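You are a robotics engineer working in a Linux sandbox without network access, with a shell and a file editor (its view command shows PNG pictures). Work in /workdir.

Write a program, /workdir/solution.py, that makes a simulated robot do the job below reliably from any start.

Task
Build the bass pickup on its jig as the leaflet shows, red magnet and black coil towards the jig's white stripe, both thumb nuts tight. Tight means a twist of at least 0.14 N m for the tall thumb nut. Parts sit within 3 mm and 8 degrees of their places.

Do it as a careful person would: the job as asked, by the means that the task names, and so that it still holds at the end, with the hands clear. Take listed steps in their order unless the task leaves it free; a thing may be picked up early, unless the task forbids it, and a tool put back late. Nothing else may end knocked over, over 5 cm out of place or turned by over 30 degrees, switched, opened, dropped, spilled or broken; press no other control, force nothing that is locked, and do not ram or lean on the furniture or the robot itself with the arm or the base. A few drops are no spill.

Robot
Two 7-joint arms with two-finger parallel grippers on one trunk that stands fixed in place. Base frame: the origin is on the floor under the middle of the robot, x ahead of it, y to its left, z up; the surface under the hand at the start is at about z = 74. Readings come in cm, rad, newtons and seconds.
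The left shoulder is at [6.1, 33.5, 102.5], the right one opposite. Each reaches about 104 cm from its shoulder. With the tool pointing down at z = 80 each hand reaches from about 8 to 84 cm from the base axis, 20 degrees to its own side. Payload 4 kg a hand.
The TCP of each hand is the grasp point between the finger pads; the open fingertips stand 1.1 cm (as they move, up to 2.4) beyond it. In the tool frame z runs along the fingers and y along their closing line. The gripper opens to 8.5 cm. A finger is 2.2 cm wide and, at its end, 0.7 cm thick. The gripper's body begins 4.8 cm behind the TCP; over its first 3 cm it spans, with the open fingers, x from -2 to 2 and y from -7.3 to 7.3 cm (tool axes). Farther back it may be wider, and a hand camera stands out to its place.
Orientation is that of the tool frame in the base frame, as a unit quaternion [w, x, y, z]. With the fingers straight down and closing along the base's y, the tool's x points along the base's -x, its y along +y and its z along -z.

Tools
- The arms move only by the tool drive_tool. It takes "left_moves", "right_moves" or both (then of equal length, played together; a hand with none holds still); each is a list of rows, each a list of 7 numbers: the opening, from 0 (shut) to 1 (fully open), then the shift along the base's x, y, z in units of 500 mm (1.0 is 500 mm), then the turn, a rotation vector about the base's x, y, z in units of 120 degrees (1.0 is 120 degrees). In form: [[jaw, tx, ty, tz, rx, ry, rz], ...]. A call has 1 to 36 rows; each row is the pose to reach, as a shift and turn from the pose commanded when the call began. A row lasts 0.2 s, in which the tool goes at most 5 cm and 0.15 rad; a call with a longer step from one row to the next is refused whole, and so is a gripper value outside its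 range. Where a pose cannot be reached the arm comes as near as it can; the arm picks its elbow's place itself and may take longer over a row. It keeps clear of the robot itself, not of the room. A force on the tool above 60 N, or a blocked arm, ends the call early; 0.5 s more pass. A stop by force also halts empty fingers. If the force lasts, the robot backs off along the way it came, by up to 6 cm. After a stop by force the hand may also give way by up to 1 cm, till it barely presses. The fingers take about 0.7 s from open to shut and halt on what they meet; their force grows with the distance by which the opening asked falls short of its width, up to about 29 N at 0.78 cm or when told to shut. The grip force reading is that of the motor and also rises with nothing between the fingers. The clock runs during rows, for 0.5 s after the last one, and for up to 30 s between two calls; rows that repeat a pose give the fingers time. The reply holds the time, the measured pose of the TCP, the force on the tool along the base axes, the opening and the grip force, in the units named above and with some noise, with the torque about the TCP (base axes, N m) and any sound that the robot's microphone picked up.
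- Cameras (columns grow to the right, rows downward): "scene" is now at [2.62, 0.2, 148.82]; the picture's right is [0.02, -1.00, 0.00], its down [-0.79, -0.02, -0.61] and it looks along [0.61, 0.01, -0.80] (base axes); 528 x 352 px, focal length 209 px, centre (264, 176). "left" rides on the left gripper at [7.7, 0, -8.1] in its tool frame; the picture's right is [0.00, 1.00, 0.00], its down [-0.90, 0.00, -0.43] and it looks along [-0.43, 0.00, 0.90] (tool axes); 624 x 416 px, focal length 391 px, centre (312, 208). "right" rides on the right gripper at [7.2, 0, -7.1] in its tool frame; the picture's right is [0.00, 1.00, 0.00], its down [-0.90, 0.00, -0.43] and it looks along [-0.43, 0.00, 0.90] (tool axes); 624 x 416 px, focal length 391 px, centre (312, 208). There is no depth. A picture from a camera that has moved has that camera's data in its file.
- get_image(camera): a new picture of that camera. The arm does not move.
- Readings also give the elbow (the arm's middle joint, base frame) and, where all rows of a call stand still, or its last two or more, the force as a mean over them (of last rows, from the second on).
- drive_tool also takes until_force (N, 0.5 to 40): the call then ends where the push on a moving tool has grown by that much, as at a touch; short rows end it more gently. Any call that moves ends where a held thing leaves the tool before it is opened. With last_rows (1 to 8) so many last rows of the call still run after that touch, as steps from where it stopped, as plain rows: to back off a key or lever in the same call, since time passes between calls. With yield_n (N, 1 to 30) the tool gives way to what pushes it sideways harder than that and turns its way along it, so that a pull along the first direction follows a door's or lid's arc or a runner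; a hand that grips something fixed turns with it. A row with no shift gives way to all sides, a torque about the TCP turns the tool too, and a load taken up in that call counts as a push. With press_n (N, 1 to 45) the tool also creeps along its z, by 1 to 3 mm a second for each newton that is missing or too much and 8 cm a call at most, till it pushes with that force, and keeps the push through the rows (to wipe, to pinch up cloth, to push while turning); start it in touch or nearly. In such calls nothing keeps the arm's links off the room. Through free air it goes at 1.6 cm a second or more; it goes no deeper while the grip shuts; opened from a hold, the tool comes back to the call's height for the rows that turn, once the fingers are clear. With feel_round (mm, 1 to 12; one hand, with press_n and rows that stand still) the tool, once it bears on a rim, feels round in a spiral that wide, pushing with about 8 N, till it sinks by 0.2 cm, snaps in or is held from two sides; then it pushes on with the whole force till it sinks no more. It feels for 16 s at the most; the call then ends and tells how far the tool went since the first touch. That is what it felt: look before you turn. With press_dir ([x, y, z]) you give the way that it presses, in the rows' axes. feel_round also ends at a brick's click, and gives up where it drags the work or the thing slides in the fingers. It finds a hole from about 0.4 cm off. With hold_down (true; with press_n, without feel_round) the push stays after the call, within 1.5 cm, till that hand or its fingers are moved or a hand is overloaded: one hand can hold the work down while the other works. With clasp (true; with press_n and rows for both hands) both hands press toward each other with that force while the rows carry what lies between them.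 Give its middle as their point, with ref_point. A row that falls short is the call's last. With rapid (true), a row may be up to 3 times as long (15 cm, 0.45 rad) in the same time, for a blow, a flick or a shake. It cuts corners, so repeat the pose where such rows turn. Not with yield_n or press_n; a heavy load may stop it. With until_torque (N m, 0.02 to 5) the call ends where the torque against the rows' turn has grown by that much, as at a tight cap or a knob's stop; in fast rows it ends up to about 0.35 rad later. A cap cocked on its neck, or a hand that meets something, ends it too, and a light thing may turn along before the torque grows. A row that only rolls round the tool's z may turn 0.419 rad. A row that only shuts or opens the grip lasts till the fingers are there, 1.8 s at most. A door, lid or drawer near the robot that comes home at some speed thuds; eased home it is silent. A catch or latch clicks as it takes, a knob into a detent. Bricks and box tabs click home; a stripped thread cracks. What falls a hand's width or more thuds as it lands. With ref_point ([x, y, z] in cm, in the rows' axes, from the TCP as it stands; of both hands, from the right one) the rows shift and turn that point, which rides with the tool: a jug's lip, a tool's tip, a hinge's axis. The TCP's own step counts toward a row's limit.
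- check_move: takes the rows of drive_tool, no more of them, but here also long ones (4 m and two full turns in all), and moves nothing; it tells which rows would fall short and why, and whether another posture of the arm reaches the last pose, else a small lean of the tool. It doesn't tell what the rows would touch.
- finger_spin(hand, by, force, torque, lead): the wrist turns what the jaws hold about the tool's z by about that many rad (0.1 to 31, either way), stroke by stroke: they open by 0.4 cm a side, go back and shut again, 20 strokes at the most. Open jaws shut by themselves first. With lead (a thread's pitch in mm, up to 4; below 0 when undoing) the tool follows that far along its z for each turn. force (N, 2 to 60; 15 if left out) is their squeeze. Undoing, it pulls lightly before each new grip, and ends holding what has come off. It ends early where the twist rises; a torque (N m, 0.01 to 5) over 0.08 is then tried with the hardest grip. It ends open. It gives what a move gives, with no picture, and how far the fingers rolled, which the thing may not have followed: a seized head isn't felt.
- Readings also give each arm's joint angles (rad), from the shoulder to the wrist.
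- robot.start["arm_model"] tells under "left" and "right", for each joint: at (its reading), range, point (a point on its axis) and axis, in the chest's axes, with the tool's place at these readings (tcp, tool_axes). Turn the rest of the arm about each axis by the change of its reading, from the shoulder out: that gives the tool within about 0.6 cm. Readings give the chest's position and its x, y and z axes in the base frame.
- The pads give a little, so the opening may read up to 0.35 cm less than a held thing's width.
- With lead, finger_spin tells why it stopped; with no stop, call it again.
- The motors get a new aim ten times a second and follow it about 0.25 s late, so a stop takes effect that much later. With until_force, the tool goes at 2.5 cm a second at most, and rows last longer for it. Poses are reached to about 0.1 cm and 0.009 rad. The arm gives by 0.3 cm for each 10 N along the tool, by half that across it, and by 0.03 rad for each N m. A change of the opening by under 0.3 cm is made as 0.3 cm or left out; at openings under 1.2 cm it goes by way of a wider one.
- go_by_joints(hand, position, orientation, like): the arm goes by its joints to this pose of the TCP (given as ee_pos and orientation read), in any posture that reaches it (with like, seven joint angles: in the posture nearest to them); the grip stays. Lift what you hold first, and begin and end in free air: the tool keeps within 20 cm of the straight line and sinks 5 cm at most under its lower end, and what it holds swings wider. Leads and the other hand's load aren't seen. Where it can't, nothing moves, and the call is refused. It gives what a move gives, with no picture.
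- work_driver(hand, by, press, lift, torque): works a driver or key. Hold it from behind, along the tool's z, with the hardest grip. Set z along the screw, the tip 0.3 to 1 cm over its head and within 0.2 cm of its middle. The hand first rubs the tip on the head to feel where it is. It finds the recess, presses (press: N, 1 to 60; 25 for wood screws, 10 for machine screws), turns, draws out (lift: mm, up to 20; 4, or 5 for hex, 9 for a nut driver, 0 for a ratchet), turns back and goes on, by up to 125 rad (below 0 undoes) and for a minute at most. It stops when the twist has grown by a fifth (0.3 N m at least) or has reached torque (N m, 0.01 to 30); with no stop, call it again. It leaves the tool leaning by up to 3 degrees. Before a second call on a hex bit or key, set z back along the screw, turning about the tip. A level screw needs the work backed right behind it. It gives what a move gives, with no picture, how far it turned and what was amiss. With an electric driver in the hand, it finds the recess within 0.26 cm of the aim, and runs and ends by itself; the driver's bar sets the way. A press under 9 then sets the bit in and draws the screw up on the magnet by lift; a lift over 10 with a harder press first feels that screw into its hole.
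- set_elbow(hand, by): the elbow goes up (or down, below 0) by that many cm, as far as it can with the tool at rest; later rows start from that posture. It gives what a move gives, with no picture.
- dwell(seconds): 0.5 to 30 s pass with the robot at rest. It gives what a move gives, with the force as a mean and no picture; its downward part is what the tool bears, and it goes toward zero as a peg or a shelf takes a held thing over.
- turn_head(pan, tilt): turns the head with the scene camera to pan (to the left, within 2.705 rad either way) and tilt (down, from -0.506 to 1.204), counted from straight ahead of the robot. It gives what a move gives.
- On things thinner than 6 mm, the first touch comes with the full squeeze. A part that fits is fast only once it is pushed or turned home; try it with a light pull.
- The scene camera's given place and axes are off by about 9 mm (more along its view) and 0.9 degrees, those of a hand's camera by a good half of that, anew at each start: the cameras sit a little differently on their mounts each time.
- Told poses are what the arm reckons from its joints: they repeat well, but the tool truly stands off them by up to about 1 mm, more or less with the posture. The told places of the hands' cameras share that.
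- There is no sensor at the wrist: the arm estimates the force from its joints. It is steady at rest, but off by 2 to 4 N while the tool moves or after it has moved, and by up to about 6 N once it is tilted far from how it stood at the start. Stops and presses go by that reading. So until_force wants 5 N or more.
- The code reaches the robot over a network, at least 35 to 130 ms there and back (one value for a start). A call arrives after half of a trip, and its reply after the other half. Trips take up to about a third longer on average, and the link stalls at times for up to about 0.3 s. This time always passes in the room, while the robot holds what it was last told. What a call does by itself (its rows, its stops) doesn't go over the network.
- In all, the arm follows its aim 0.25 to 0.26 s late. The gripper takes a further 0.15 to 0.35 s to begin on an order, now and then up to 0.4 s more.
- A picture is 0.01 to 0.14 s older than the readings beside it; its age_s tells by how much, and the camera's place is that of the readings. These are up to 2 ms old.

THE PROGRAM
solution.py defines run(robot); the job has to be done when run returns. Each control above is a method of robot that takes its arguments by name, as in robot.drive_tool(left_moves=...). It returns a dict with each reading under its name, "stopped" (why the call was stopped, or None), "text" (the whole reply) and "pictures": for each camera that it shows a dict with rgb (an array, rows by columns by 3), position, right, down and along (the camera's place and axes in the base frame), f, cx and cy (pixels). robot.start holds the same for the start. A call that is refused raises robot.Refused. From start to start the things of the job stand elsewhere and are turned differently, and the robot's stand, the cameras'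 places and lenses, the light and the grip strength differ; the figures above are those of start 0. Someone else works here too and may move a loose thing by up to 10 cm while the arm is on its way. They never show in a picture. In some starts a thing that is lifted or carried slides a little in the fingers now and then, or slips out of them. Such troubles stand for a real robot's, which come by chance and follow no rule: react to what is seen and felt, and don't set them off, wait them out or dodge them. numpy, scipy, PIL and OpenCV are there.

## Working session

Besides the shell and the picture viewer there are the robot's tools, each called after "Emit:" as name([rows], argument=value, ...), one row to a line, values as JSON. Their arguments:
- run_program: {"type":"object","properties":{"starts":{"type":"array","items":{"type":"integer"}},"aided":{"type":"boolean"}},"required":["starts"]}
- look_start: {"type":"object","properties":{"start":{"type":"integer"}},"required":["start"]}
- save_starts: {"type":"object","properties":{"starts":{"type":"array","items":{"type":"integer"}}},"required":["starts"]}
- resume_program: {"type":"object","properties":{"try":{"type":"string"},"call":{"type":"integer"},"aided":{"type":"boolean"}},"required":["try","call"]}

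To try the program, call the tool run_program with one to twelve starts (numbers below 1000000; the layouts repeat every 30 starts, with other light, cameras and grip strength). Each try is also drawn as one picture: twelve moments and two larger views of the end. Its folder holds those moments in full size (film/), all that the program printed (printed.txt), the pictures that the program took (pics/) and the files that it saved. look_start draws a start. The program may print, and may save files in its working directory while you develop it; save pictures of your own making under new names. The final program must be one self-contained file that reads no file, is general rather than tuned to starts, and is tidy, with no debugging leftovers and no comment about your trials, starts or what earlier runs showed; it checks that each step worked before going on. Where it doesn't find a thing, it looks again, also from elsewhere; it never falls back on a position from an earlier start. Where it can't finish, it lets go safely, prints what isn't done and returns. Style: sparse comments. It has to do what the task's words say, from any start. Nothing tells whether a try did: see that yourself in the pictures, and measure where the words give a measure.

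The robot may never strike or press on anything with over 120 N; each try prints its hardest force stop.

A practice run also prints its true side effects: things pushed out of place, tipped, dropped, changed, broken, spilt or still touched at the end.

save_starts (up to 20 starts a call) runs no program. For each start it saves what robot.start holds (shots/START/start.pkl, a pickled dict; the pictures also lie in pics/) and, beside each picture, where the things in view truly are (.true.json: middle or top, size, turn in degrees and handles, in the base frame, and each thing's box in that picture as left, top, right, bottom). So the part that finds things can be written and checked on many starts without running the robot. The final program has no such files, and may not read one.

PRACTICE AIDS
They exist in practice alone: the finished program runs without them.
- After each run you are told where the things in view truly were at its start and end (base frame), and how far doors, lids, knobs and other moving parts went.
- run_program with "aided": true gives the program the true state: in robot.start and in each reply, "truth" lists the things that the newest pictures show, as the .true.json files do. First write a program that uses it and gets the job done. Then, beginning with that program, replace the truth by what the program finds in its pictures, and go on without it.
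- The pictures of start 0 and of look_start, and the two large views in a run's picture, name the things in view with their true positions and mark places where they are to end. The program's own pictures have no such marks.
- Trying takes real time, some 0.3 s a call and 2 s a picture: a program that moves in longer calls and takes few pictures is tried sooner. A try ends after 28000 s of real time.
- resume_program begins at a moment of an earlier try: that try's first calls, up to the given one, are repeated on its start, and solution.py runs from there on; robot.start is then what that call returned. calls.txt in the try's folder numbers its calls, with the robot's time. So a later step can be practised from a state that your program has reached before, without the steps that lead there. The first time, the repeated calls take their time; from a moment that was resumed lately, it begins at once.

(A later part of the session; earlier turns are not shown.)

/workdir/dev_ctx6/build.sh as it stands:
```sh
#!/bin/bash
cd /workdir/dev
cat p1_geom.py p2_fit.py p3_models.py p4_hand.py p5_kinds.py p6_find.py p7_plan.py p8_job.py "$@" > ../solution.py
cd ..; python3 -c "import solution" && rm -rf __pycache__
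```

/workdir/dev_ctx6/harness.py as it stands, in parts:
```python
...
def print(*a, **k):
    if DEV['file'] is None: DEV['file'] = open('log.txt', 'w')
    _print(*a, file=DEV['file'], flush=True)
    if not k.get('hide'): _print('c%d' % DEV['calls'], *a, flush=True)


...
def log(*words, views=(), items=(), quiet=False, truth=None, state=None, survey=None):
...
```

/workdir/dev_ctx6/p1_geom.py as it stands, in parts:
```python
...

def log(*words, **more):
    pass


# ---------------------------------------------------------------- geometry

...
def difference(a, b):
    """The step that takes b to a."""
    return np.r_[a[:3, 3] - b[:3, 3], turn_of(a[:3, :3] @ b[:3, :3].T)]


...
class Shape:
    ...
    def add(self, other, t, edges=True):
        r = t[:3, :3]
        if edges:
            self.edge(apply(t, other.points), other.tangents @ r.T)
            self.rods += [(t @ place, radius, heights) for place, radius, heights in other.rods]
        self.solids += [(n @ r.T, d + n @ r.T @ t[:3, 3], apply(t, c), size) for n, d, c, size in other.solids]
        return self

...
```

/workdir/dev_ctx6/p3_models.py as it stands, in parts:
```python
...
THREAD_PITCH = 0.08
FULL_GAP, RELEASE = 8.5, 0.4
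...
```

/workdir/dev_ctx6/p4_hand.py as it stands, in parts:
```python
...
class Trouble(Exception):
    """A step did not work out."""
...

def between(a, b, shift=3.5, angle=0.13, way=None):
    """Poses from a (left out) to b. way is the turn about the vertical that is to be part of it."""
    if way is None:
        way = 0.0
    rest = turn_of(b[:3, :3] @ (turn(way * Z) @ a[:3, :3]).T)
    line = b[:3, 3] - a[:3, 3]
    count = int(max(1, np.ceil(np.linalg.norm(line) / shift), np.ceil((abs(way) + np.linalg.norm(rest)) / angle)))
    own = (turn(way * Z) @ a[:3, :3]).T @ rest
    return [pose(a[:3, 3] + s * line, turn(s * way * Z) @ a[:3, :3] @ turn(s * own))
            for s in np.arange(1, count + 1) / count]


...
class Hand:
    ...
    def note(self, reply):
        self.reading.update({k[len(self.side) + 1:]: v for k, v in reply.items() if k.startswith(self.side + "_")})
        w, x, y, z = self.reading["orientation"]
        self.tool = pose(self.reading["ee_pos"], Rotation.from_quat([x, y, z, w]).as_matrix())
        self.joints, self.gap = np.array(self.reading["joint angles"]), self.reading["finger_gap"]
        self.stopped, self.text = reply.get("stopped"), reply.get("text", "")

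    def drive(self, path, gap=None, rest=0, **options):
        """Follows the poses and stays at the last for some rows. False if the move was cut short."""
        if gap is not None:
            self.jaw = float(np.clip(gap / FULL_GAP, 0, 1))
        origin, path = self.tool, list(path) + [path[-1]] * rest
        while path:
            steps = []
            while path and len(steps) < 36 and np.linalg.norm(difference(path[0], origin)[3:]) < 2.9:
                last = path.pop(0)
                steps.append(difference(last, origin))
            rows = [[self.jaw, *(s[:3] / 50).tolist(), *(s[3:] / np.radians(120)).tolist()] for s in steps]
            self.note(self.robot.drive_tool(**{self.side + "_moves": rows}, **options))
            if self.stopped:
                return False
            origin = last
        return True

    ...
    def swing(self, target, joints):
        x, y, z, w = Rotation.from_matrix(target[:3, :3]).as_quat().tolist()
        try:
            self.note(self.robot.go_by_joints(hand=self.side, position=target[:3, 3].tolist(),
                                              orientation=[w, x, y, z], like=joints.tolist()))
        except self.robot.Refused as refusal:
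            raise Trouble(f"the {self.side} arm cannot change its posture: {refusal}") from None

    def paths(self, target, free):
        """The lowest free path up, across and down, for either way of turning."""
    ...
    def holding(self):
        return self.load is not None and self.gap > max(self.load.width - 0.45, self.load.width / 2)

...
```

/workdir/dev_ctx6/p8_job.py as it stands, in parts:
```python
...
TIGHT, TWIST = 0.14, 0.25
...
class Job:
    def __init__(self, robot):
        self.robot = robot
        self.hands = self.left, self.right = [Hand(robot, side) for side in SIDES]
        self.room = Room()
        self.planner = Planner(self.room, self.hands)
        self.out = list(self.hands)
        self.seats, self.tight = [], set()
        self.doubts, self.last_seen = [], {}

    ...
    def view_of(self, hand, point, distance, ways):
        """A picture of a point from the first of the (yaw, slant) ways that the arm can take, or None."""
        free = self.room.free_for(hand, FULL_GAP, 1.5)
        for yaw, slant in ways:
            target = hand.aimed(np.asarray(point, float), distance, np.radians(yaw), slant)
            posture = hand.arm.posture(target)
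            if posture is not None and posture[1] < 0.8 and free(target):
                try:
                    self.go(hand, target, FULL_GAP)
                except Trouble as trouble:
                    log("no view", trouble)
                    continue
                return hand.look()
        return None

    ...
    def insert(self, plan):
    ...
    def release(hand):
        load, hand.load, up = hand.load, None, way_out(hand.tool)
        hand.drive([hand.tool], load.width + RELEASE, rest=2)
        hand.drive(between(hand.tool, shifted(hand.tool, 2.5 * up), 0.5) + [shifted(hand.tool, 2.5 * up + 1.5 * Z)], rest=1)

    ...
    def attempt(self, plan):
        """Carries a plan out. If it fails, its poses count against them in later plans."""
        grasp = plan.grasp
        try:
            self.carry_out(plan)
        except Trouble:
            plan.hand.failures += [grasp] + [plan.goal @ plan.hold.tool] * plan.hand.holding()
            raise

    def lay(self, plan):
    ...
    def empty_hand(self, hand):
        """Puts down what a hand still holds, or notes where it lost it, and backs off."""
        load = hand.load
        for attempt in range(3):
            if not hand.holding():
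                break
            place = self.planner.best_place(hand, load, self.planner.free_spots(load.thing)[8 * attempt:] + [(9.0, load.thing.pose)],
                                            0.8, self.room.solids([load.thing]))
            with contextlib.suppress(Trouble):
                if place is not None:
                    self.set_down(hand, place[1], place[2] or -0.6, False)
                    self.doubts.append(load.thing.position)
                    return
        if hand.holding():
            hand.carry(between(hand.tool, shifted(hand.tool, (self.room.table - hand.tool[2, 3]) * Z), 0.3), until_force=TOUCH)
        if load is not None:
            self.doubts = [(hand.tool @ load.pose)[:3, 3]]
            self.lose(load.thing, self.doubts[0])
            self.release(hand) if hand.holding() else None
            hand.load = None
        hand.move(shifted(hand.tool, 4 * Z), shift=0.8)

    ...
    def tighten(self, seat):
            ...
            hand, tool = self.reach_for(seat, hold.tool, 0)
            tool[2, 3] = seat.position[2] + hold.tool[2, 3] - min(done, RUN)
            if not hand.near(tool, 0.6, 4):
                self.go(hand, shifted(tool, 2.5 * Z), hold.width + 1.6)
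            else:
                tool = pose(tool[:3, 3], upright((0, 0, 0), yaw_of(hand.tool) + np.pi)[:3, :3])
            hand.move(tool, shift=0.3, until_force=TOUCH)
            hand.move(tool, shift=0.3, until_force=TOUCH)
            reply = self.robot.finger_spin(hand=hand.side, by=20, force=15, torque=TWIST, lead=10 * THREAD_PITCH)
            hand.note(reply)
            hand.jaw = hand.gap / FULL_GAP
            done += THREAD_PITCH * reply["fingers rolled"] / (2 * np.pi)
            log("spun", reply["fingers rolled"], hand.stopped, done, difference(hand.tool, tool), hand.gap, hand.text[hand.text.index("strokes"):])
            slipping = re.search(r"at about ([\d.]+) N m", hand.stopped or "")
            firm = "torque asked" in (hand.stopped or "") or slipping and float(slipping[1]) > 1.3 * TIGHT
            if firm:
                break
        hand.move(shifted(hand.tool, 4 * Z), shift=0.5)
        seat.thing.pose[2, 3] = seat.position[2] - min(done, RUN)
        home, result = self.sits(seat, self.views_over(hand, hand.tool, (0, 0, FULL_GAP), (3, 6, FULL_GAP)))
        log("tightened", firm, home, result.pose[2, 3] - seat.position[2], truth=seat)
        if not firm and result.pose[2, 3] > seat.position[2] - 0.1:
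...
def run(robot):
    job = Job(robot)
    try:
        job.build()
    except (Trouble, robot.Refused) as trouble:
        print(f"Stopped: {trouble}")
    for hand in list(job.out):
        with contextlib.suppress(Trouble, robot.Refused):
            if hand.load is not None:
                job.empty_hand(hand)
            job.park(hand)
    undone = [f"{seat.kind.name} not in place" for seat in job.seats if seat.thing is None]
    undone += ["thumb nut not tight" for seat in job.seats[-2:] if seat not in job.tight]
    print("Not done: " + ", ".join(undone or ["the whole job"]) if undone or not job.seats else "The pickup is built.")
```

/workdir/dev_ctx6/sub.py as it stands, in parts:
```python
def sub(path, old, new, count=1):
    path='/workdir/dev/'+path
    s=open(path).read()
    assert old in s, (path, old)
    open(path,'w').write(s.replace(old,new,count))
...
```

```bash
cd /workdir; python3 - <<'E'
import sys; sys.path.insert(0,'/workdir/dev')
from sub import *
sub('p4_hand.py','''        self.stopped, self.text = reply.get("stopped"), reply.get("text", "")

''','''        self.stopped = reply.get("stopped")

    def call(self, control, **arguments):
        try:
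            reply = control(**arguments)
        except self.robot.Refused as refusal:
            raise Trouble(f"the {self.side} arm refuses a move: {refusal}") from None
        self.note(reply)
        return reply

''')
sub('p4_hand.py','''            self.note(self.robot.drive_tool(**{self.side + "_moves": rows}, **options))
''','''            self.call(self.robot.drive_tool, **{self.side + "_moves": rows}, **options)
''')
sub('p4_hand.py','''        try:
            self.note(self.robot.go_by_joints(hand=self.side, position=target[:3, 3].tolist(),
                                              orientation=[w, x, y, z], like=joints.tolist()))
        except self.robot.Refused as refusal:
            raise Trouble(f"the {self.side} arm cannot change its posture: {refusal}") from None
''','''        self.call(self.robot.go_by_joints, hand=self.side, position=target[:3, 3].tolist(), orientation=[w, x, y, z],
                  like=joints.tolist())

    def spin(self, angle, torque):
        """Screws in what lies between the fingers, and returns how far they rolled."""
        reply = self.call(self.robot.finger_spin, hand=self.side, by=angle, force=15, torque=torque, lead=10 * THREAD_PITCH)
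        self.jaw = self.gap / FULL_GAP
        return reply["fingers rolled"]
''')
sub('p4_hand.py','''def between(a, b, shift=3.5, angle=0.13, way=None):
    """Poses from a (left out) to b. way is the turn about the vertical that is to be part of it."""
    if way is None:
        way = 0.0
''','''def between(a, b, shift=3.5, angle=0.13, way=0.0):
    """Poses from a (left out) to b. way is the turn about the vertical that is to be part of it."""
''')
sub('p8_job.py','''            reply = self.robot.finger_spin(hand=hand.side, by=20, force=15, torque=TWIST, lead=10 * THREAD_PITCH)
            hand.note(reply)
            hand.jaw = hand.gap / FULL_GAP
            done += THREAD_PITCH * reply["fingers rolled"] / (2 * np.pi)
            log("spun", reply["fingers rolled"], hand.stopped, done, difference(hand.tool, tool), hand.gap, hand.text[hand.text.index("strokes"):])
''','''            done += THREAD_PITCH * hand.spin(20, TWIST) / (2 * np.pi)
            log("spun", hand.stopped, done, difference(hand.tool, tool), hand.gap)
''')
sub('p8_job.py','''                except Trouble as trouble:
                    log("no view", trouble)
                    continue
''','''                except Trouble:
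                    log("no view")
                    continue
''')
sub('p8_job.py','''        self.robot = robot
        self.hands = self.left''','''        self.hands = self.left''')
sub('p8_job.py','''    except (Trouble, robot.Refused) as trouble:''','''    except Trouble as trouble:''')
sub('p8_job.py','''contextlib.suppress(Trouble, robot.Refused)''','''contextlib.suppress(Trouble)''')
sub('p8_job.py','''            self.release(hand) if hand.holding() else None
''','''            if hand.holding():
                self.release(hand)
''')
E
cat > dev/final.py <<'E'
"""Writes solution.py without the log lines, and lists unused names."""
import ast, re, collections
src=''.join(open('/workdir/dev/'+f).read() for f in 'p1_geom.py p2_fit.py p3_models.py p4_hand.py p5_kinds.py p6_find.py p7_plan.py p8_job.py'.split())
src=src.replace('''def log(*words, **more):
    pass


''','')
src=''.join(l for l in src.splitlines(True) if not re.match(r'\s*log\(',l))
tree=ast.parse(src); assert 'log(' not in src.replace('np.log(','')
open('/workdir/solution.py','w').write(src)
for fn in ast.walk(tree):
    if isinstance(fn,ast.FunctionDef):
        st={n.id for n in ast.walk(fn) if isinstance(n,ast.Name) and isinstance(n.ctx,ast.Store)}|{a.arg for a in fn.args.args}
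        ld={n.id for n in ast.walk(fn) if isinstance(n,ast.Name) and isinstance(n.ctx,ast.Load)}
        if st-ld-{'_'}: print('unused in',fn.name,st-ld-{'_'})
names=collections.Counter(re.findall(r'[A-Za-z_]\w*',src))
print('once:',[n.name for n in ast.walk(tree) if isinstance(n,(ast.FunctionDef,ast.ClassDef)) and names[n.name]<2],
      [t.id for n in tree.body if isinstance(n,ast.Assign) for t in ast.walk(n) if isinstance(t,ast.Name) and names[t.id]<2])
at=collections.defaultdict(set)
for n in ast.walk(tree):
    if isinstance(n,ast.Attribute): at[n.attr].add(type(n.ctx).__name__)
print('attrs never read:',[a for a,c in at.items() if 'Load' not in c])
print('lines',src.count('\n'),'long',[(i+1,len(l)) for i,l in enumerate(src.splitlines()) if len(l)>130])
E
python3 dev/final.py; dev/build.sh harness.py; grep -n "text" dev/harness.py | head
```

```text
unused in wooden {'light'}
unused in brassy {'light'}
unused in coppery {'yellow'}
unused in carry_out {'hand'}
once: [] []
attrs never read: ['lean']
lines 2215 long [(880, 139), (960, 138), (979, 142), (1228, 134), (1232, 142), (1243, 142), (1257, 132), (1287, 131), (1305, 136), (1320, 134), (1356, 132), (1527, 131), (1543, 135), (1566, 137), (1582, 135), (1587, 144), (1722, 138), (1808, 134), (1822, 138), (1923, 134), (1942, 139), (1976, 140), (2038, 140), (2048, 131), (2101, 133)]
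68:                if 'sound' in r.get('text', '') or 'microphone' in r.get('text', ''): log('SOUND', [l for l in r['text'].split('\n') if 'sound' in l or 'microphone' in l])
```

Emit:
run_program(starts=[5,139,141,142,143,145,146,147,149,128,120,137], aided=true)

```text
start 5: the program ran to its end; ended at 1579 s after 484 calls; force stops 0; side effects: none; picture: runs/029_start5/film.png
truly, at the start (base frame, cm): brass base plate middle [46.3, 23.7, 76.4], turned 141.0 degrees; red bar magnet middle [44.1, 15.0, 75.3], turned -77.0 degrees; black coil middle [71.6, -22.9, 74.7], turned 78.0 degrees; pole piece middle [49.5, -13.4, 75.2], turned -178.0 degrees; pole piece middle [58.5, -30.8, 76.0], turned 154.0 degrees; pole piece middle [44.6, -6.4, 75.2], turned -67.0 degrees; pole piece middle [61.2, -27.1, 76.0], turned -174.0 degrees; blue bar magnet middle [71.0, 17.1, 74.5], turned 61.0 degrees; cream coil middle [66.8, -9.6, 74.7], turned 120.0 degrees; pole piece middle [68.3, -0.3, 75.2], turned -57.0 degrees; pole piece middle [62.6, 4.1, 75.2], turned 79.0 degrees; pole piece middle [62.2, 1.3, 75.2], turned -164.0 degrees; pickup cover middle [42.5, 1.8, 75.6], turned 11.0 degrees; tall thumb nut middle [36.2, -6.5, 74.8], turned 157.0 degrees; tall thumb nut middle [80.2, -34.2, 74.8], turned -2.0 degrees; pole piece board middle [57.6, -30.2, 74.8], turned -93.0 degrees
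truly, at the end (base frame, cm): brass base plate middle [56.5, -5.9, 76.8], turned 90.0 degrees; pickup cover middle [56.5, -6.1, 77.0], turned 90.0 degrees; tall thumb nut middle [56.6, 0.4, 77.9], turned -104.0 degrees; tall thumb nut middle [56.6, -12.4, 77.9], turned 26.0 degrees; new valve middle [55.4, 49.7, 83.6], turned -90.0 degrees; burnt valve middle [56.6, 35.5, 79.1], turned -90.0 degrees; valve cage middle [55.4, 56.2, 84.7], turned -90.0 degrees; valve holding block middle [56.6, 35.5, 75.0], turned -90.0 degrees; pole piece board middle [57.6, -30.2, 74.8], turned -93.0 degrees; cover board middle [54.7, 17.0, 74.7], turned -88.0 degrees; valve amplifier middle [59.9, 56.0, 82.7], turned -90.0 degrees
truly, parts that move: valve amplifier tone knob turns from 0 (shut) to 300 (open) degrees: 0 at the start, 0 to 0 on the way, 0 at the end; valve amplifier volume knob turns from 0 (shut) to 300 (open) degrees: 0 at the start, 0 to 0 on the way, 0 at the end
c100 the blue magnet is not where it was seen; looking again
c431 a thumb nut does not come tight; looking again
c484 The pickup is built.
c484 real time 1985 s, cpu 107 s

start 139: the program ran to its end; ended at 1335 s after 455 calls; force stops 0; side effects: none; picture: runs/029_start139/film.png
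truly, at the start (base frame, cm): brass base plate middle [52.4, 10.0, 76.8], turned 102.0 degrees; red bar magnet middle [63.9, 8.7, 75.3], turned 72.0 degrees; black coil middle [47.2, -16.2, 75.1], turned -105.0 degrees; pole piece middle [46.5, -4.6, 75.2], turned 28.0 degrees; pole piece middle [46.7, -8.2, 75.2], turned -34.0 degrees; pole piece middle [67.4, -27.4, 76.0], turned -153.0 degrees; blue bar magnet middle [72.0, -6.7, 74.5], turned -27.0 degrees; cream coil middle [64.0, -20.2, 75.5], turned 85.0 degrees; pole piece middle [41.6, -41.2, 75.2], turned -55.0 degrees; pole piece middle [60.4, -17.7, 75.2], turned 94.0 degrees; pole piece middle [43.0, -30.6, 75.2], turned -171.0 degrees; pickup cover middle [36.6, 20.4, 76.1], turned 121.0 degrees; tall thumb nut middle [43.1, 1.2, 74.8], turned -65.0 degrees; tall thumb nut middle [72.8, -20.2, 74.8], turned 37.0 degrees; cover board middle [52.0, 16.4, 74.7], turned -84.0 degrees; pole piece board middle [58.6, -27.5, 74.8], turned -90.0 degrees
truly, at the end (base frame, cm): brass base plate middle [56.6, -5.9, 76.8], turned 90.0 degrees; pickup cover middle [56.5, -6.1, 77.0], turned 90.0 degrees; tall thumb nut middle [56.6, -12.4, 77.9], turned 66.0 degrees; tall thumb nut middle [56.6, 0.4, 77.9], turned -53.0 degrees; new valve middle [55.4, 49.7, 83.6], turned -90.0 degrees; burnt valve middle [56.6, 35.5, 79.1], turned -90.0 degrees; valve cage middle [55.4, 56.2, 84.7], turned -90.0 degrees; valve holding block middle [56.6, 35.5, 75.0], turned -90.0 degrees; pole piece board middle [58.6, -27.5, 74.8], turned -90.0 degrees; cover board middle [52.0, 16.4, 74.7], turned -84.0 degrees; valve amplifier middle [59.8, 56.0, 82.7], turned -90.0 degrees
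truly, parts that move: valve amplifier tone knob turns from 0 (shut) to 300 (open) degrees: 0 at the start, 0 to 0 on the way, 0 at the end
c455 The pickup is built.
c455 real time 1970 s, cpu 107 s

start 141: the program ran to its end; ended at 1254 s after 463 calls; force stops 0; side effects: none; picture: runs/029_start141/film.png
truly, at the start (base frame, cm): brass base plate middle [40.6, 13.4, 75.6], turned 81.0 degrees; red bar magnet middle [71.3, 2.7, 75.1], turned 131.0 degrees; black coil middle [44.5, -9.5, 74.7], turned 55.0 degrees; pole piece middle [51.9, -20.5, 75.2], turned -99.0 degrees; pole piece middle [49.1, -2.3, 75.2], turned 52.0 degrees; pole piece middle [39.1, -30.8, 75.2], turned 119.0 degrees; blue bar magnet middle [78.6, 18.8, 74.5], turned -145.0 degrees; cream coil middle [64.3, -21.7, 75.2], turned -62.0 degrees; pole piece middle [64.1, -2.0, 75.2], turned 172.0 degrees; pole piece middle [74.0, -30.0, 75.2], turned 174.0 degrees; pole piece middle [61.4, -42.2, 74.5], turned -179.0 degrees; pickup cover middle [55.7, 17.7, 76.4], turned 25.0 degrees; tall thumb nut middle [66.1, -44.5, 74.8], turned 86.0 degrees; tall thumb nut middle [76.1, -37.0, 74.8], turned 9.0 degrees; cover board middle [58.1, 11.5, 74.7], turned -90.0 degrees; pole piece board middle [58.6, -32.5, 74.8], turned -90.0 degrees
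truly, at the end (base frame, cm): brass base plate middle [56.6, -11.0, 76.8], turned 90.0 degrees; red bar magnet middle [55.5, -11.0, 75.9], turned 91.0 degrees; black coil middle [55.4, -11.0, 77.1], turned 90.0 degrees; pole piece middle [57.7, -12.0, 77.6], turned -48.0 degrees; pole piece middle [57.7, -10.1, 77.6], turned 104.0 degrees; blue bar magnet middle [57.7, -11.0, 75.9], turned 90.0 degrees; cream coil middle [57.7, -11.0, 77.1], turned 90.0 degrees; pole piece middle [57.8, -13.9, 77.6], turned 159.0 degrees; pickup cover middle [56.6, -11.1, 77.0], turned 90.0 degrees; tall thumb nut middle [56.6, -17.4, 77.9], turned 11.0 degrees; tall thumb nut middle [56.6, -4.6, 77.9], turned 58.0 degrees; red cage nut middle [55.4, 51.2, 91.0], turned -90.0 degrees; new valve middle [55.4, 44.7, 83.6], turned -90.0 degrees; valve cage middle [55.4, 51.2, 84.7], turned -90.0 degrees; burnt valve middle [56.6, 30.5, 79.1], turned -90.0 degrees; valve holding block middle [56.6, 30.5, 75.0], turned -90.0 degrees
truly, parts that move: valve amplifier tone knob turns from 0 (shut) to 300 (open) degrees: 0 at the start, 0 to 0 on the way, 0 at the end; valve amplifier volume knob turns from 0 (shut) to 300 (open) degrees: 0 at the start, 0 to 0 on the way, 0 at the end
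c463 The pickup is built.
c463 real time 1740 s, cpu 102 s

start 142: the program ran to its end; ended at 1245 s after 438 calls; force stops 0; side effects: none; picture: runs/029_start142/film.png
truly, at the start (base frame, cm): brass base plate middle [61.7, 22.1, 76.9], turned -145.0 degrees; red bar magnet middle [75.8, 3.2, 74.5], turned -13.0 degrees; black coil middle [75.4, -9.4, 74.7], turned 96.0 degrees; pole piece middle [48.2, -42.0, 75.2], turned 148.0 degrees; pole piece middle [40.2, -30.3, 75.2], turned 4.0 degrees; pole piece middle [70.6, -20.5, 76.0], turned 26.0 degrees; blue bar magnet middle [77.3, 26.1, 74.5], turned 96.0 degrees; cream coil middle [65.2, -26.1, 75.5], turned -24.0 degrees; pole piece middle [66.6, -41.6, 75.2], turned -136.0 degrees; pole piece middle [70.0, 0.2, 75.2], turned -94.0 degrees; pole piece middle [43.1, -11.1, 75.2], turned -106.0 degrees; pole piece middle [69.8, -35.8, 76.0], turned -1.0 degrees; pickup cover middle [44.0, 20.2, 76.2], turned 131.0 degrees; tall thumb nut middle [46.7, -9.3, 74.8], turned 174.0 degrees; tall thumb nut middle [79.0, -36.2, 74.8], turned 52.0 degrees; cover board middle [58.2, 16.5, 74.7], turned -91.0 degrees
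truly, at the end (base frame, cm): brass base plate middle [61.7, -6.0, 76.8], turned -90.0 degrees; red bar magnet middle [60.6, -6.1, 75.9], turned -90.0 degrees; blue bar magnet middle [62.8, -6.0, 75.9], turned 90.0 degrees; pole piece middle [62.9, -3.2, 77.6], turned -29.0 degrees; pole piece middle [62.8, -7.0, 77.6], turned -55.0 degrees; pickup cover middle [61.7, -6.2, 77.0], turned 90.0 degrees; tall thumb nut middle [61.6, 0.4, 77.9], turned -64.0 degrees; new valve middle [60.4, 49.7, 83.6], turned -90.0 degrees; red cage nut middle [60.4, 56.2, 91.0], turned -90.0 degrees; burnt valve middle [61.6, 35.5, 79.1], turned -90.0 degrees; valve cage middle [60.4, 56.2, 84.7], turned -90.0 degrees; valve amplifier tone knob middle [55.3, 56.5, 77.2], turned to 0.0 degrees (shut 0.0, open 300.0); valve holding block middle [61.6, 35.5, 75.0], turned -90.0 degrees; valve amplifier volume knob middle [55.3, 62.2, 77.2], turned to 0.0 degrees (shut 0.0, open 300.0); pole piece board middle [63.6, -27.5, 74.8], turned -90.0 degrees; cover board middle [58.2, 16.5, 74.7], turned -91.0 degrees
truly, parts that move: valve amplifier tone knob turns from 0 (shut) to 300 (open) degrees: 0 at the start, 0 to 0 on the way, 0 at the end; valve amplifier volume knob turns from 0 (shut) to 300 (open) degrees: 0 at the start, 0 to 0 on the way, 0 at the end
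c438 The pickup is built.
c438 real time 1717 s, cpu 95 s

start 143: the program ran to its end; ended at 1275 s after 457 calls; force stops 0; side effects: none; picture: runs/029_start143/film.png
truly, at the start (base frame, cm): brass base plate middle [61.9, -7.8, 76.8], turned 172.0 degrees; red bar magnet middle [75.9, 6.7, 74.5], turned -124.0 degrees; black coil middle [44.9, -48.4, 74.7], turned 149.0 degrees; pole piece middle [52.7, -13.3, 75.2], turned 85.0 degrees; pole piece middle [73.6, -7.4, 75.2], turned -46.0 degrees; pole piece middle [50.2, -19.7, 75.2], turned -57.0 degrees; pole piece middle [74.3, -33.5, 76.0], turned -150.0 degrees; blue bar magnet middle [63.8, 19.8, 75.3], turned -75.0 degrees; cream coil middle [65.2, -40.5, 75.5], turned -100.0 degrees; pole piece middle [70.0, -41.7, 75.2], turned -103.0 degrees; pole piece middle [65.5, 0.3, 74.5], turned -5.0 degrees; pole piece middle [72.0, -17.2, 75.2], turned -57.0 degrees; pole piece middle [71.6, -44.5, 75.2], turned 171.0 degrees; pickup cover middle [48.6, 3.5, 76.4], turned 6.0 degrees; tall thumb nut middle [39.6, -9.1, 74.8], turned 124.0 degrees; tall thumb nut middle [47.0, -13.5, 74.8], turned 121.0 degrees
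truly, at the end (base frame, cm): brass base plate middle [61.5, -11.0, 76.8], turned 90.0 degrees; pickup cover middle [61.6, -11.1, 77.0], turned 90.0 degrees; tall thumb nut middle [61.6, -4.6, 77.9], turned 166.0 degrees; tall thumb nut middle [61.6, -17.4, 77.9], turned 19.0 degrees; red cage nut middle [60.4, 51.2, 91.0], turned -90.0 degrees; new valve middle [60.4, 44.7, 83.6], turned -90.0 degrees; valve cage middle [60.4, 51.2, 84.7], turned -90.0 degrees; valve amplifier tone knob middle [55.3, 51.5, 77.2], turned to 0.0 degrees (shut 0.0, open 300.0); burnt valve middle [61.6, 30.5, 79.1], turned -90.0 degrees; valve amplifier volume knob middle [55.3, 57.2, 77.2], turned to 0.0 degrees (shut 0.0, open 300.0); valve holding block middle [61.6, 30.5, 75.0], turned -90.0 degrees; pole piece board middle [63.6, -32.5, 74.8], turned -90.0 degrees; valve amplifier middle [64.9, 51.0, 82.7], turned -90.0 degrees
truly, parts that move: valve amplifier tone knob turns from 0 (shut) to 300 (open) degrees: 0 at the start, 0 to 0 on the way, 0 at the end; valve amplifier volume knob turns from 0 (shut) to 300 (open) degrees: 0 at the start, 0 to 0 on the way, 0 at the end
c457 The pickup is built.
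c457 real time 1716 s, cpu 100 s

start 145: the program ran to its end; ended at 1544 s after 469 calls; force stops 0; side effects: none; picture: runs/029_start145/film.png
truly, at the start (base frame, cm): brass base plate middle [54.6, 12.8, 76.4], turned -3.0 degrees; red bar magnet middle [77.7, 0.0, 75.2], turned -46.0 degrees; black coil middle [74.1, -9.5, 74.7], turned 173.0 degrees; pole piece middle [70.1, -21.1, 75.2], turned -13.0 degrees; pole piece middle [65.5, -48.0, 75.2], turned -129.0 degrees; pole piece middle [76.7, -20.8, 75.2], turned -85.0 degrees; pole piece middle [68.4, -14.3, 75.2], turned -40.0 degrees; blue bar magnet middle [40.8, 0.8, 74.5], turned -105.0 degrees; cream coil middle [72.0, -51.3, 74.7], turned -57.0 degrees; pole piece middle [53.6, -23.3, 75.2], turned 89.0 degrees; pole piece middle [53.2, -19.0, 75.2], turned -116.0 degrees; pole piece middle [68.0, -34.8, 76.0], turned -94.0 degrees; pole piece middle [72.7, -16.3, 75.2], turned 69.0 degrees; pickup cover middle [44.0, -19.1, 75.6], turned 69.0 degrees; tall thumb nut middle [38.3, -40.1, 74.8], turned -4.0 degrees; tall thumb nut middle [48.1, -42.4, 74.8], turned -58.0 degrees
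truly, at the end (base frame, cm): brass base plate middle [61.7, -16.0, 76.8], turned -90.0 degrees; red bar magnet middle [60.6, -16.1, 75.9], turned -90.0 degrees; black coil middle [60.5, -16.1, 77.1], turned -90.0 degrees; pole piece middle [62.8, -15.1, 77.6], turned 69.0 degrees; pole piece middle [62.8, -13.2, 77.6], turned 29.0 degrees; pole piece middle [62.8, -18.9, 77.6], turned 171.0 degrees; pole piece middle [62.8, -17.0, 77.6], turned -55.0 degrees; pickup cover middle [61.6, -16.1, 77.0], turned 90.0 degrees; red cage nut middle [60.4, 46.2, 91.0], turned -90.0 degrees; new valve middle [60.4, 39.7, 83.6], turned -90.0 degrees; valve cage middle [60.4, 46.2, 84.7], turned -90.0 degrees; valve amplifier tone knob middle [55.3, 46.5, 77.2], turned to 0.0 degrees (shut 0.0, open 300.0); valve amplifier volume knob middle [55.3, 52.2, 77.2], turned to 0.0 degrees (shut 0.0, open 300.0); burnt valve middle [61.6, 25.5, 79.1], turned -90.0 degrees; pole piece board middle [63.5, -35.4, 74.8], turned -89.0 degrees; valve holding block middle [61.6, 25.5, 75.0], turned -90.0 degrees
truly, parts that move: valve amplifier tone knob turns from 0 (shut) to 300 (open) degrees: 0 at the start, 0 to 0 on the way, 0 at the end; valve amplifier volume knob turns from 0 (shut) to 300 (open) degrees: 0 at the start, 0 to 0 on the way, 0 at the end
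c469 The pickup is built.
c469 real time 1781 s, cpu 103 s

start 146: the program ran to its end; ended at 1184 s after 438 calls; force stops 0; side effects: none; picture: runs/029_start146/film.png
truly, at the start (base frame, cm): brass base plate middle [58.2, 25.3, 76.4], turned 0.0 degrees; red bar magnet middle [67.4, 12.8, 75.3], turned 92.0 degrees; black coil middle [63.8, -16.6, 75.1], turned -8.0 degrees; pole piece middle [67.2, -23.8, 76.0], turned -106.0 degrees; pole piece middle [58.3, -2.7, 75.2], turned -162.0 degrees; pole piece middle [61.7, -0.7, 75.2], turned -27.0 degrees; pole piece middle [51.2, -25.5, 75.2], turned 88.0 degrees; blue bar magnet middle [75.9, -0.1, 74.5], turned 42.0 degrees; cream coil middle [77.0, -9.0, 74.7], turned 58.0 degrees; pole piece middle [78.7, -23.3, 76.0], turned -105.0 degrees; pole piece middle [71.0, -39.6, 75.2], turned -135.0 degrees; pole piece middle [60.3, -12.6, 75.2], turned -127.0 degrees; pole piece middle [46.9, -11.9, 75.2], turned -178.0 degrees; pickup cover middle [60.3, 11.7, 76.4], turned -88.0 degrees; tall thumb nut middle [78.8, -17.2, 75.2], turned 123.0 degrees; tall thumb nut middle [52.0, -7.7, 74.8], turned -162.0 degrees
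truly, at the end (base frame, cm): brass base plate middle [66.6, -6.0, 76.8], turned 90.0 degrees; pickup cover middle [66.6, -6.0, 77.0], turned -90.0 degrees; tall thumb nut middle [66.6, 0.4, 77.9], turned 9.0 degrees; red cage nut middle [65.4, 56.2, 91.0], turned -90.0 degrees; burnt valve middle [66.6, 35.5, 79.1], turned -90.0 degrees; valve cage middle [65.4, 56.2, 84.7], turned -90.0 degrees; valve holding block middle [66.6, 35.5, 75.0], turned -90.0 degrees; folded blue t-shirt middle [14.5, -73.4, 77.1], turned -179.0 degrees
c438 The pickup is built.
c438 real time 1505 s, cpu 107 s

start 147: the program ran to its end; ended at 1224 s after 435 calls; force stops 0; side effects: none; picture: runs/029_start147/film.png
truly, at the start (base frame, cm): brass base plate middle [50.9, -11.9, 75.6], turned -107.0 degrees; red bar magnet middle [78.9, 9.9, 74.5], turned -12.0 degrees; black coil middle [70.2, -25.8, 75.2], turned 66.0 degrees; pole piece middle [81.8, -41.0, 75.2], turned -79.0 degrees; pole piece middle [54.3, -24.7, 75.2], turned -13.0 degrees; pole piece middle [45.1, -22.6, 75.2], turned 151.0 degrees; pole piece middle [64.3, -52.8, 75.2], turned 30.0 degrees; blue bar magnet middle [71.1, -11.4, 74.5], turned -100.0 degrees; cream coil middle [42.2, -39.9, 74.7], turned 176.0 degrees; pole piece middle [66.3, -45.6, 76.0], turned -102.0 degrees; pole piece middle [78.0, -26.1, 75.2], turned -167.0 degrees; pole piece middle [68.2, -51.0, 75.2], turned -125.0 degrees; pole piece middle [44.3, -32.3, 75.2], turned -174.0 degrees; pickup cover middle [43.1, 8.1, 76.3], turned -47.0 degrees; tall thumb nut middle [63.4, -32.8, 75.6], turned -108.0 degrees; tall thumb nut middle [77.8, -17.4, 74.8], turned -39.0 degrees
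truly, at the end (base frame, cm): brass base plate middle [61.6, -16.0, 76.8], turned -90.0 degrees; red bar magnet middle [60.5, -16.0, 75.9], turned -90.0 degrees; black coil middle [60.4, -16.0, 77.1], turned 90.0 degrees; pole piece middle [62.7, -13.2, 77.6], turned 69.0 degrees; pole piece middle [62.7, -17.0, 77.6], turned -143.0 degrees; blue bar magnet middle [62.8, -16.0, 75.9], turned -90.0 degrees; pickup cover middle [61.6, -16.1, 77.0], turned -90.0 degrees; tall thumb nut middle [61.6, -22.4, 77.9], turned -126.0 degrees; tall thumb nut middle [61.6, -9.6, 77.9], turned -5.0 degrees; red cage nut middle [60.4, 46.2, 91.0], turned -90.0 degrees; new valve middle [60.4, 39.7, 83.6], turned -90.0 degrees; valve cage middle [60.4, 46.2, 84.7], turned -90.0 degrees; valve amplifier tone knob middle [55.3, 46.5, 77.2], turned to 0.0 degrees (shut 0.0, open 300.0); valve amplifier volume knob middle [55.3, 52.2, 77.2], turned to 0.0 degrees (shut 0.0, open 300.0); burnt valve middle [61.6, 25.5, 79.1], turned -90.0 degrees; pole piece board middle [63.6, -37.5, 74.8], turned -90.0 degrees
truly, parts that move: valve amplifier tone knob turns from 0 (shut) to 300 (open) degrees: 0 at the start, 0 to 0 on the way, 0 at the end; valve amplifier volume knob turns from 0 (shut) to 300 (open) degrees: 0 at the start, 0 to 0 on the way, 0 at the end
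c435 The pickup is built.
c435 real time 1703 s, cpu 101 s

start 149: the program ran to its end; ended at 1436 s after 508 calls; force stops 0; side effects: none; picture: runs/029_start149/film.png
truly, at the start (base frame, cm): brass base plate middle [53.9, 8.9, 76.4], turned 0.0 degrees; red bar magnet middle [62.5, 16.2, 75.3], turned -7.0 degrees; black coil middle [66.3, -35.3, 75.5], turned -113.0 degrees; pole piece middle [39.1, -14.2, 75.2], turned 26.0 degrees; pole piece middle [47.8, -7.9, 75.2], turned 145.0 degrees; pole piece middle [49.1, -11.2, 75.2], turned 156.0 degrees; pole piece middle [53.7, -1.5, 75.2], turned 99.0 degrees; blue bar magnet middle [76.1, 6.8, 74.5], turned -44.0 degrees; cream coil middle [74.7, -5.4, 74.7], turned 164.0 degrees; pole piece middle [74.7, -27.1, 76.0], turned -172.0 degrees; pole piece middle [50.6, -5.0, 75.2], turned 111.0 degrees; pole piece middle [46.1, -0.3, 75.2], turned 159.0 degrees; pole piece middle [53.4, -15.3, 75.2], turned -108.0 degrees; pickup cover middle [44.0, 25.5, 76.3], turned 119.0 degrees; tall thumb nut middle [51.0, -26.5, 75.2], turned 168.0 degrees; tall thumb nut middle [72.1, -40.1, 75.6], turned -2.0 degrees
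truly, at the end (base frame, cm): brass base plate middle [61.6, -5.9, 76.8], turned -90.0 degrees; black coil middle [60.4, -6.0, 77.1], turned -90.0 degrees; pole piece middle [60.4, -7.0, 77.6], turned 100.0 degrees; pole piece middle [60.5, -3.2, 77.6], turned -169.0 degrees; pole piece middle [62.8, -8.9, 77.6], turned -168.0 degrees; pole piece middle [62.8, -3.2, 77.6], turned 146.0 degrees; cream coil middle [62.7, -6.0, 77.1], turned -90.0 degrees; pole piece middle [60.4, -8.9, 77.6], turned -86.0 degrees; pole piece middle [62.8, -5.1, 77.6], turned 166.0 degrees; pole piece middle [60.5, -5.1, 77.6], turned -147.0 degrees; pole piece middle [62.7, -7.0, 77.6], turned -38.0 degrees; pickup cover middle [61.7, -6.1, 77.0], turned 90.0 degrees; tall thumb nut middle [61.6, 0.4, 77.9], turned -30.0 degrees; tall thumb nut middle [61.6, -12.4, 77.9], turned 1.0 degrees; new valve middle [60.4, 49.7, 83.6], turned -90.0 degrees; red cage nut middle [60.4, 56.2, 91.0], turned -90.0 degrees
truly, parts that move: valve amplifier tone knob turns from 0 (shut) to 300 (open) degrees: 0 at the start, 0 to 0 on the way, 0 at the end
c329 the left arm refuses a move: it found no way there; nothing moved; looking again
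c387 the right arm refuses a move: it found no way there; nothing moved; looking again
c423 the left arm finds no way to [ 43. -17.  81.]; looking again
c508 The pickup is built.
c508 real time 1832 s, cpu 123 s

start 128: the program ran to its end; ended at 1285 s after 465 calls; force stops 0; side effects: none; picture: runs/029_start128/film.png
truly, at the start (base frame, cm): brass base plate middle [61.6, 14.3, 77.1], turned -93.0 degrees; red bar magnet middle [69.5, -1.9, 74.5], turned 80.0 degrees; black coil middle [75.5, -19.4, 74.7], turned 169.0 degrees; pole piece middle [73.0, -22.6, 74.5], turned 178.0 degrees; pole piece middle [65.1, -30.6, 76.0], turned -14.0 degrees; pole piece middle [55.1, -19.2, 75.2], turned -91.0 degrees; pole piece middle [43.9, -14.1, 75.2], turned -66.0 degrees; blue bar magnet middle [47.4, -5.0, 74.5], turned 4.0 degrees; cream coil middle [39.2, -26.3, 74.7], turned 43.0 degrees; pole piece middle [71.2, -47.0, 75.2], turned -101.0 degrees; pole piece middle [42.4, -9.9, 75.2], turned 161.0 degrees; pole piece middle [50.4, -17.4, 75.2], turned 88.0 degrees; pole piece middle [66.4, -25.6, 76.0], turned 130.0 degrees; pickup cover middle [47.2, 14.8, 76.4], turned -116.0 degrees; tall thumb nut middle [68.0, -12.2, 74.8], turned 115.0 degrees; tall thumb nut middle [81.2, -39.7, 74.8], turned -22.0 degrees
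truly, at the end (base frame, cm): brass base plate middle [61.7, -10.9, 76.8], turned -90.0 degrees; red bar magnet middle [60.5, -11.0, 75.9], turned 90.0 degrees; black coil middle [60.5, -11.0, 77.1], turned -90.0 degrees; pole piece middle [62.8, -13.9, 77.6], turned 67.0 degrees; pole piece middle [62.8, -8.2, 77.6], turned -25.0 degrees; pole piece middle [60.5, -8.2, 77.6], turned 5.0 degrees; blue bar magnet middle [62.8, -11.0, 75.9], turned 90.0 degrees; cream coil middle [62.8, -11.0, 77.1], turned 90.0 degrees; pole piece middle [62.8, -10.1, 77.6], turned 154.0 degrees; pole piece middle [62.8, -12.0, 77.6], turned -146.0 degrees; pickup cover middle [61.6, -11.1, 77.0], turned -90.0 degrees; tall thumb nut middle [61.6, -4.6, 77.9], turned 73.0 degrees; tall thumb nut middle [61.6, -17.4, 77.9], turned 60.0 degrees; red cage nut middle [60.4, 51.2, 91.0], turned -90.0 degrees; new valve middle [60.4, 44.7, 83.6], turned -90.0 degrees; valve cage middle [60.4, 51.2, 84.7], turned -90.0 degrees
truly, parts that move: valve amplifier tone knob turns from 0 (shut) to 300 (open) degrees: 0 at the start, 0 to 0 on the way, 0 at the end; valve amplifier volume knob turns from 0 (shut) to 300 (open) degrees: 0 at the start, 0 to 0 on the way, 0 at the end
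c465 The pickup is built.
c465 real time 1807 s, cpu 106 s

start 120: the program ran to its end; ended at 1838 s after 532 calls; force stops 0; side effects: none; picture: runs/029_start120/film.png
truly, at the start (base frame, cm): brass base plate middle [57.1, -4.6, 75.6], turned -105.0 degrees; red bar magnet middle [75.2, 29.4, 75.0], turned 55.0 degrees; black coil middle [72.4, -10.3, 74.7], turned 93.0 degrees; pole piece middle [47.1, -3.6, 75.2], turned -67.0 degrees; pole piece middle [79.2, -37.4, 76.0], turned 158.0 degrees; pole piece middle [71.4, -30.9, 76.0], turned 158.0 degrees; blue bar magnet middle [70.8, 9.8, 75.3], turned -179.0 degrees; cream coil middle [77.1, 0.7, 74.7], turned -141.0 degrees; pole piece middle [66.2, -18.9, 75.2], turned -178.0 degrees; pole piece middle [53.8, 6.6, 75.2], turned -171.0 degrees; pole piece middle [70.1, -38.2, 76.0], turned 79.0 degrees; pickup cover middle [60.3, 23.7, 76.4], turned 141.0 degrees; tall thumb nut middle [87.5, -27.4, 74.8], turned 44.0 degrees; tall thumb nut middle [49.5, -39.1, 74.8], turned -100.0 degrees; cover board middle [68.6, 18.3, 74.7], turned -95.0 degrees; pole piece board middle [69.7, -30.2, 74.8], turned -90.0 degrees
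truly, at the end (base frame, cm): brass base plate middle [66.6, -5.9, 76.8], turned -90.0 degrees; black coil middle [65.5, -5.9, 77.1], turned 90.0 degrees; pole piece middle [65.5, -3.1, 77.6], turned -11.0 degrees; pole piece middle [67.8, -6.9, 77.6], turned -101.0 degrees; pole piece middle [65.5, -8.8, 77.6], turned -101.0 degrees; pole piece middle [65.5, -5.0, 77.6], turned -124.0 degrees; cream coil middle [67.8, -5.9, 77.1], turned -90.0 degrees; pole piece middle [67.8, -5.0, 77.6], turned -101.0 degrees; pole piece middle [67.8, -8.8, 77.6], turned -124.0 degrees; pole piece middle [65.5, -6.9, 77.6], turned 169.0 degrees; pickup cover middle [66.6, -6.1, 77.0], turned 90.0 degrees; red cage nut middle [65.4, 56.2, 91.0], turned -90.0 degrees; burnt valve middle [66.6, 35.5, 79.1], turned -90.0 degrees; valve cage middle [65.4, 56.2, 84.7], turned -90.0 degrees; valve holding block middle [66.6, 35.5, 75.0], turned -90.0 degrees; folded blue t-shirt middle [14.5, -73.4, 77.1], turned -179.0 degrees
c417 the thumb nut slipped out of the fingers; looking again
c486 a thumb nut does not come tight; looking again
c532 The pickup is built.
c532 real time 2352 s, cpu 131 s

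start 137: the program ran to its end; ended at 1292 s after 460 calls; force stops 0; side effects: none; picture: runs/029_start137/film.png
truly, at the start (base frame, cm): brass base plate middle [60.5, 16.3, 76.8], turned 16.0 degrees; red bar magnet middle [75.0, -0.8, 74.5], turned -125.0 degrees; black coil middle [40.6, -34.6, 74.7], turned 36.0 degrees; pole piece middle [70.3, 1.0, 75.2], turned -4.0 degrees; pole piece middle [66.1, 5.8, 75.2], turned 32.0 degrees; pole piece middle [47.7, -15.6, 75.2], turned 159.0 degrees; pole piece middle [54.6, 2.1, 75.2], turned 131.0 degrees; blue bar magnet middle [50.5, -7.7, 74.5], turned -117.0 degrees; cream coil middle [72.1, -12.5, 74.7], turned 61.0 degrees; pole piece middle [66.5, -17.7, 75.2], turned 65.0 degrees; pole piece middle [51.9, -13.6, 75.2], turned -7.0 degrees; pole piece middle [59.2, -42.6, 75.2], turned -99.0 degrees; pole piece middle [54.6, -2.0, 75.2], turned -28.0 degrees; pickup cover middle [74.4, 24.9, 76.3], turned 86.0 degrees; tall thumb nut middle [70.0, -35.8, 75.6], turned 141.0 degrees; tall thumb nut middle [41.9, -8.4, 74.8], turned 114.0 degrees
truly, at the end (base frame, cm): brass base plate middle [61.6, -5.9, 76.8], turned 90.0 degrees; pickup cover middle [61.6, -6.1, 77.0], turned 90.0 degrees; tall thumb nut middle [61.6, -12.4, 77.9], turned 18.0 degrees; tall thumb nut middle [61.6, 0.4, 77.9], turned 27.0 degrees; new valve middle [60.4, 49.7, 83.6], turned -90.0 degrees; red cage nut middle [60.4, 56.2, 91.0], turned -90.0 degrees; burnt valve middle [61.6, 35.5, 79.1], turned -90.0 degrees; valve cage middle [60.4, 56.2, 84.7], turned -90.0 degrees; valve amplifier tone knob middle [55.3, 56.5, 77.2], turned to 0.0 degrees (shut 0.0, open 300.0); valve holding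 block middle [61.6, 35.5, 75.0], turned -90.0 degrees; valve amplifier volume knob middle [55.3, 62.2, 77.2], turned to 0.0 degrees (shut 0.0, open 300.0); pole piece board middle [64.8, -28.6, 74.8], turned -90.0 degrees
truly, parts that move: valve amplifier tone knob turns from 0 (shut) to 300 (open) degrees: 0 at the start, 0 to 0 on the way, 0 at the end; valve amplifier volume knob turns from 0 (shut) to 300 (open) degrees: 0 at the start, 0 to 0 on the way, 0 at the end
c460 The pickup is built.
c460 real time 1825 s, cpu 107 s
```

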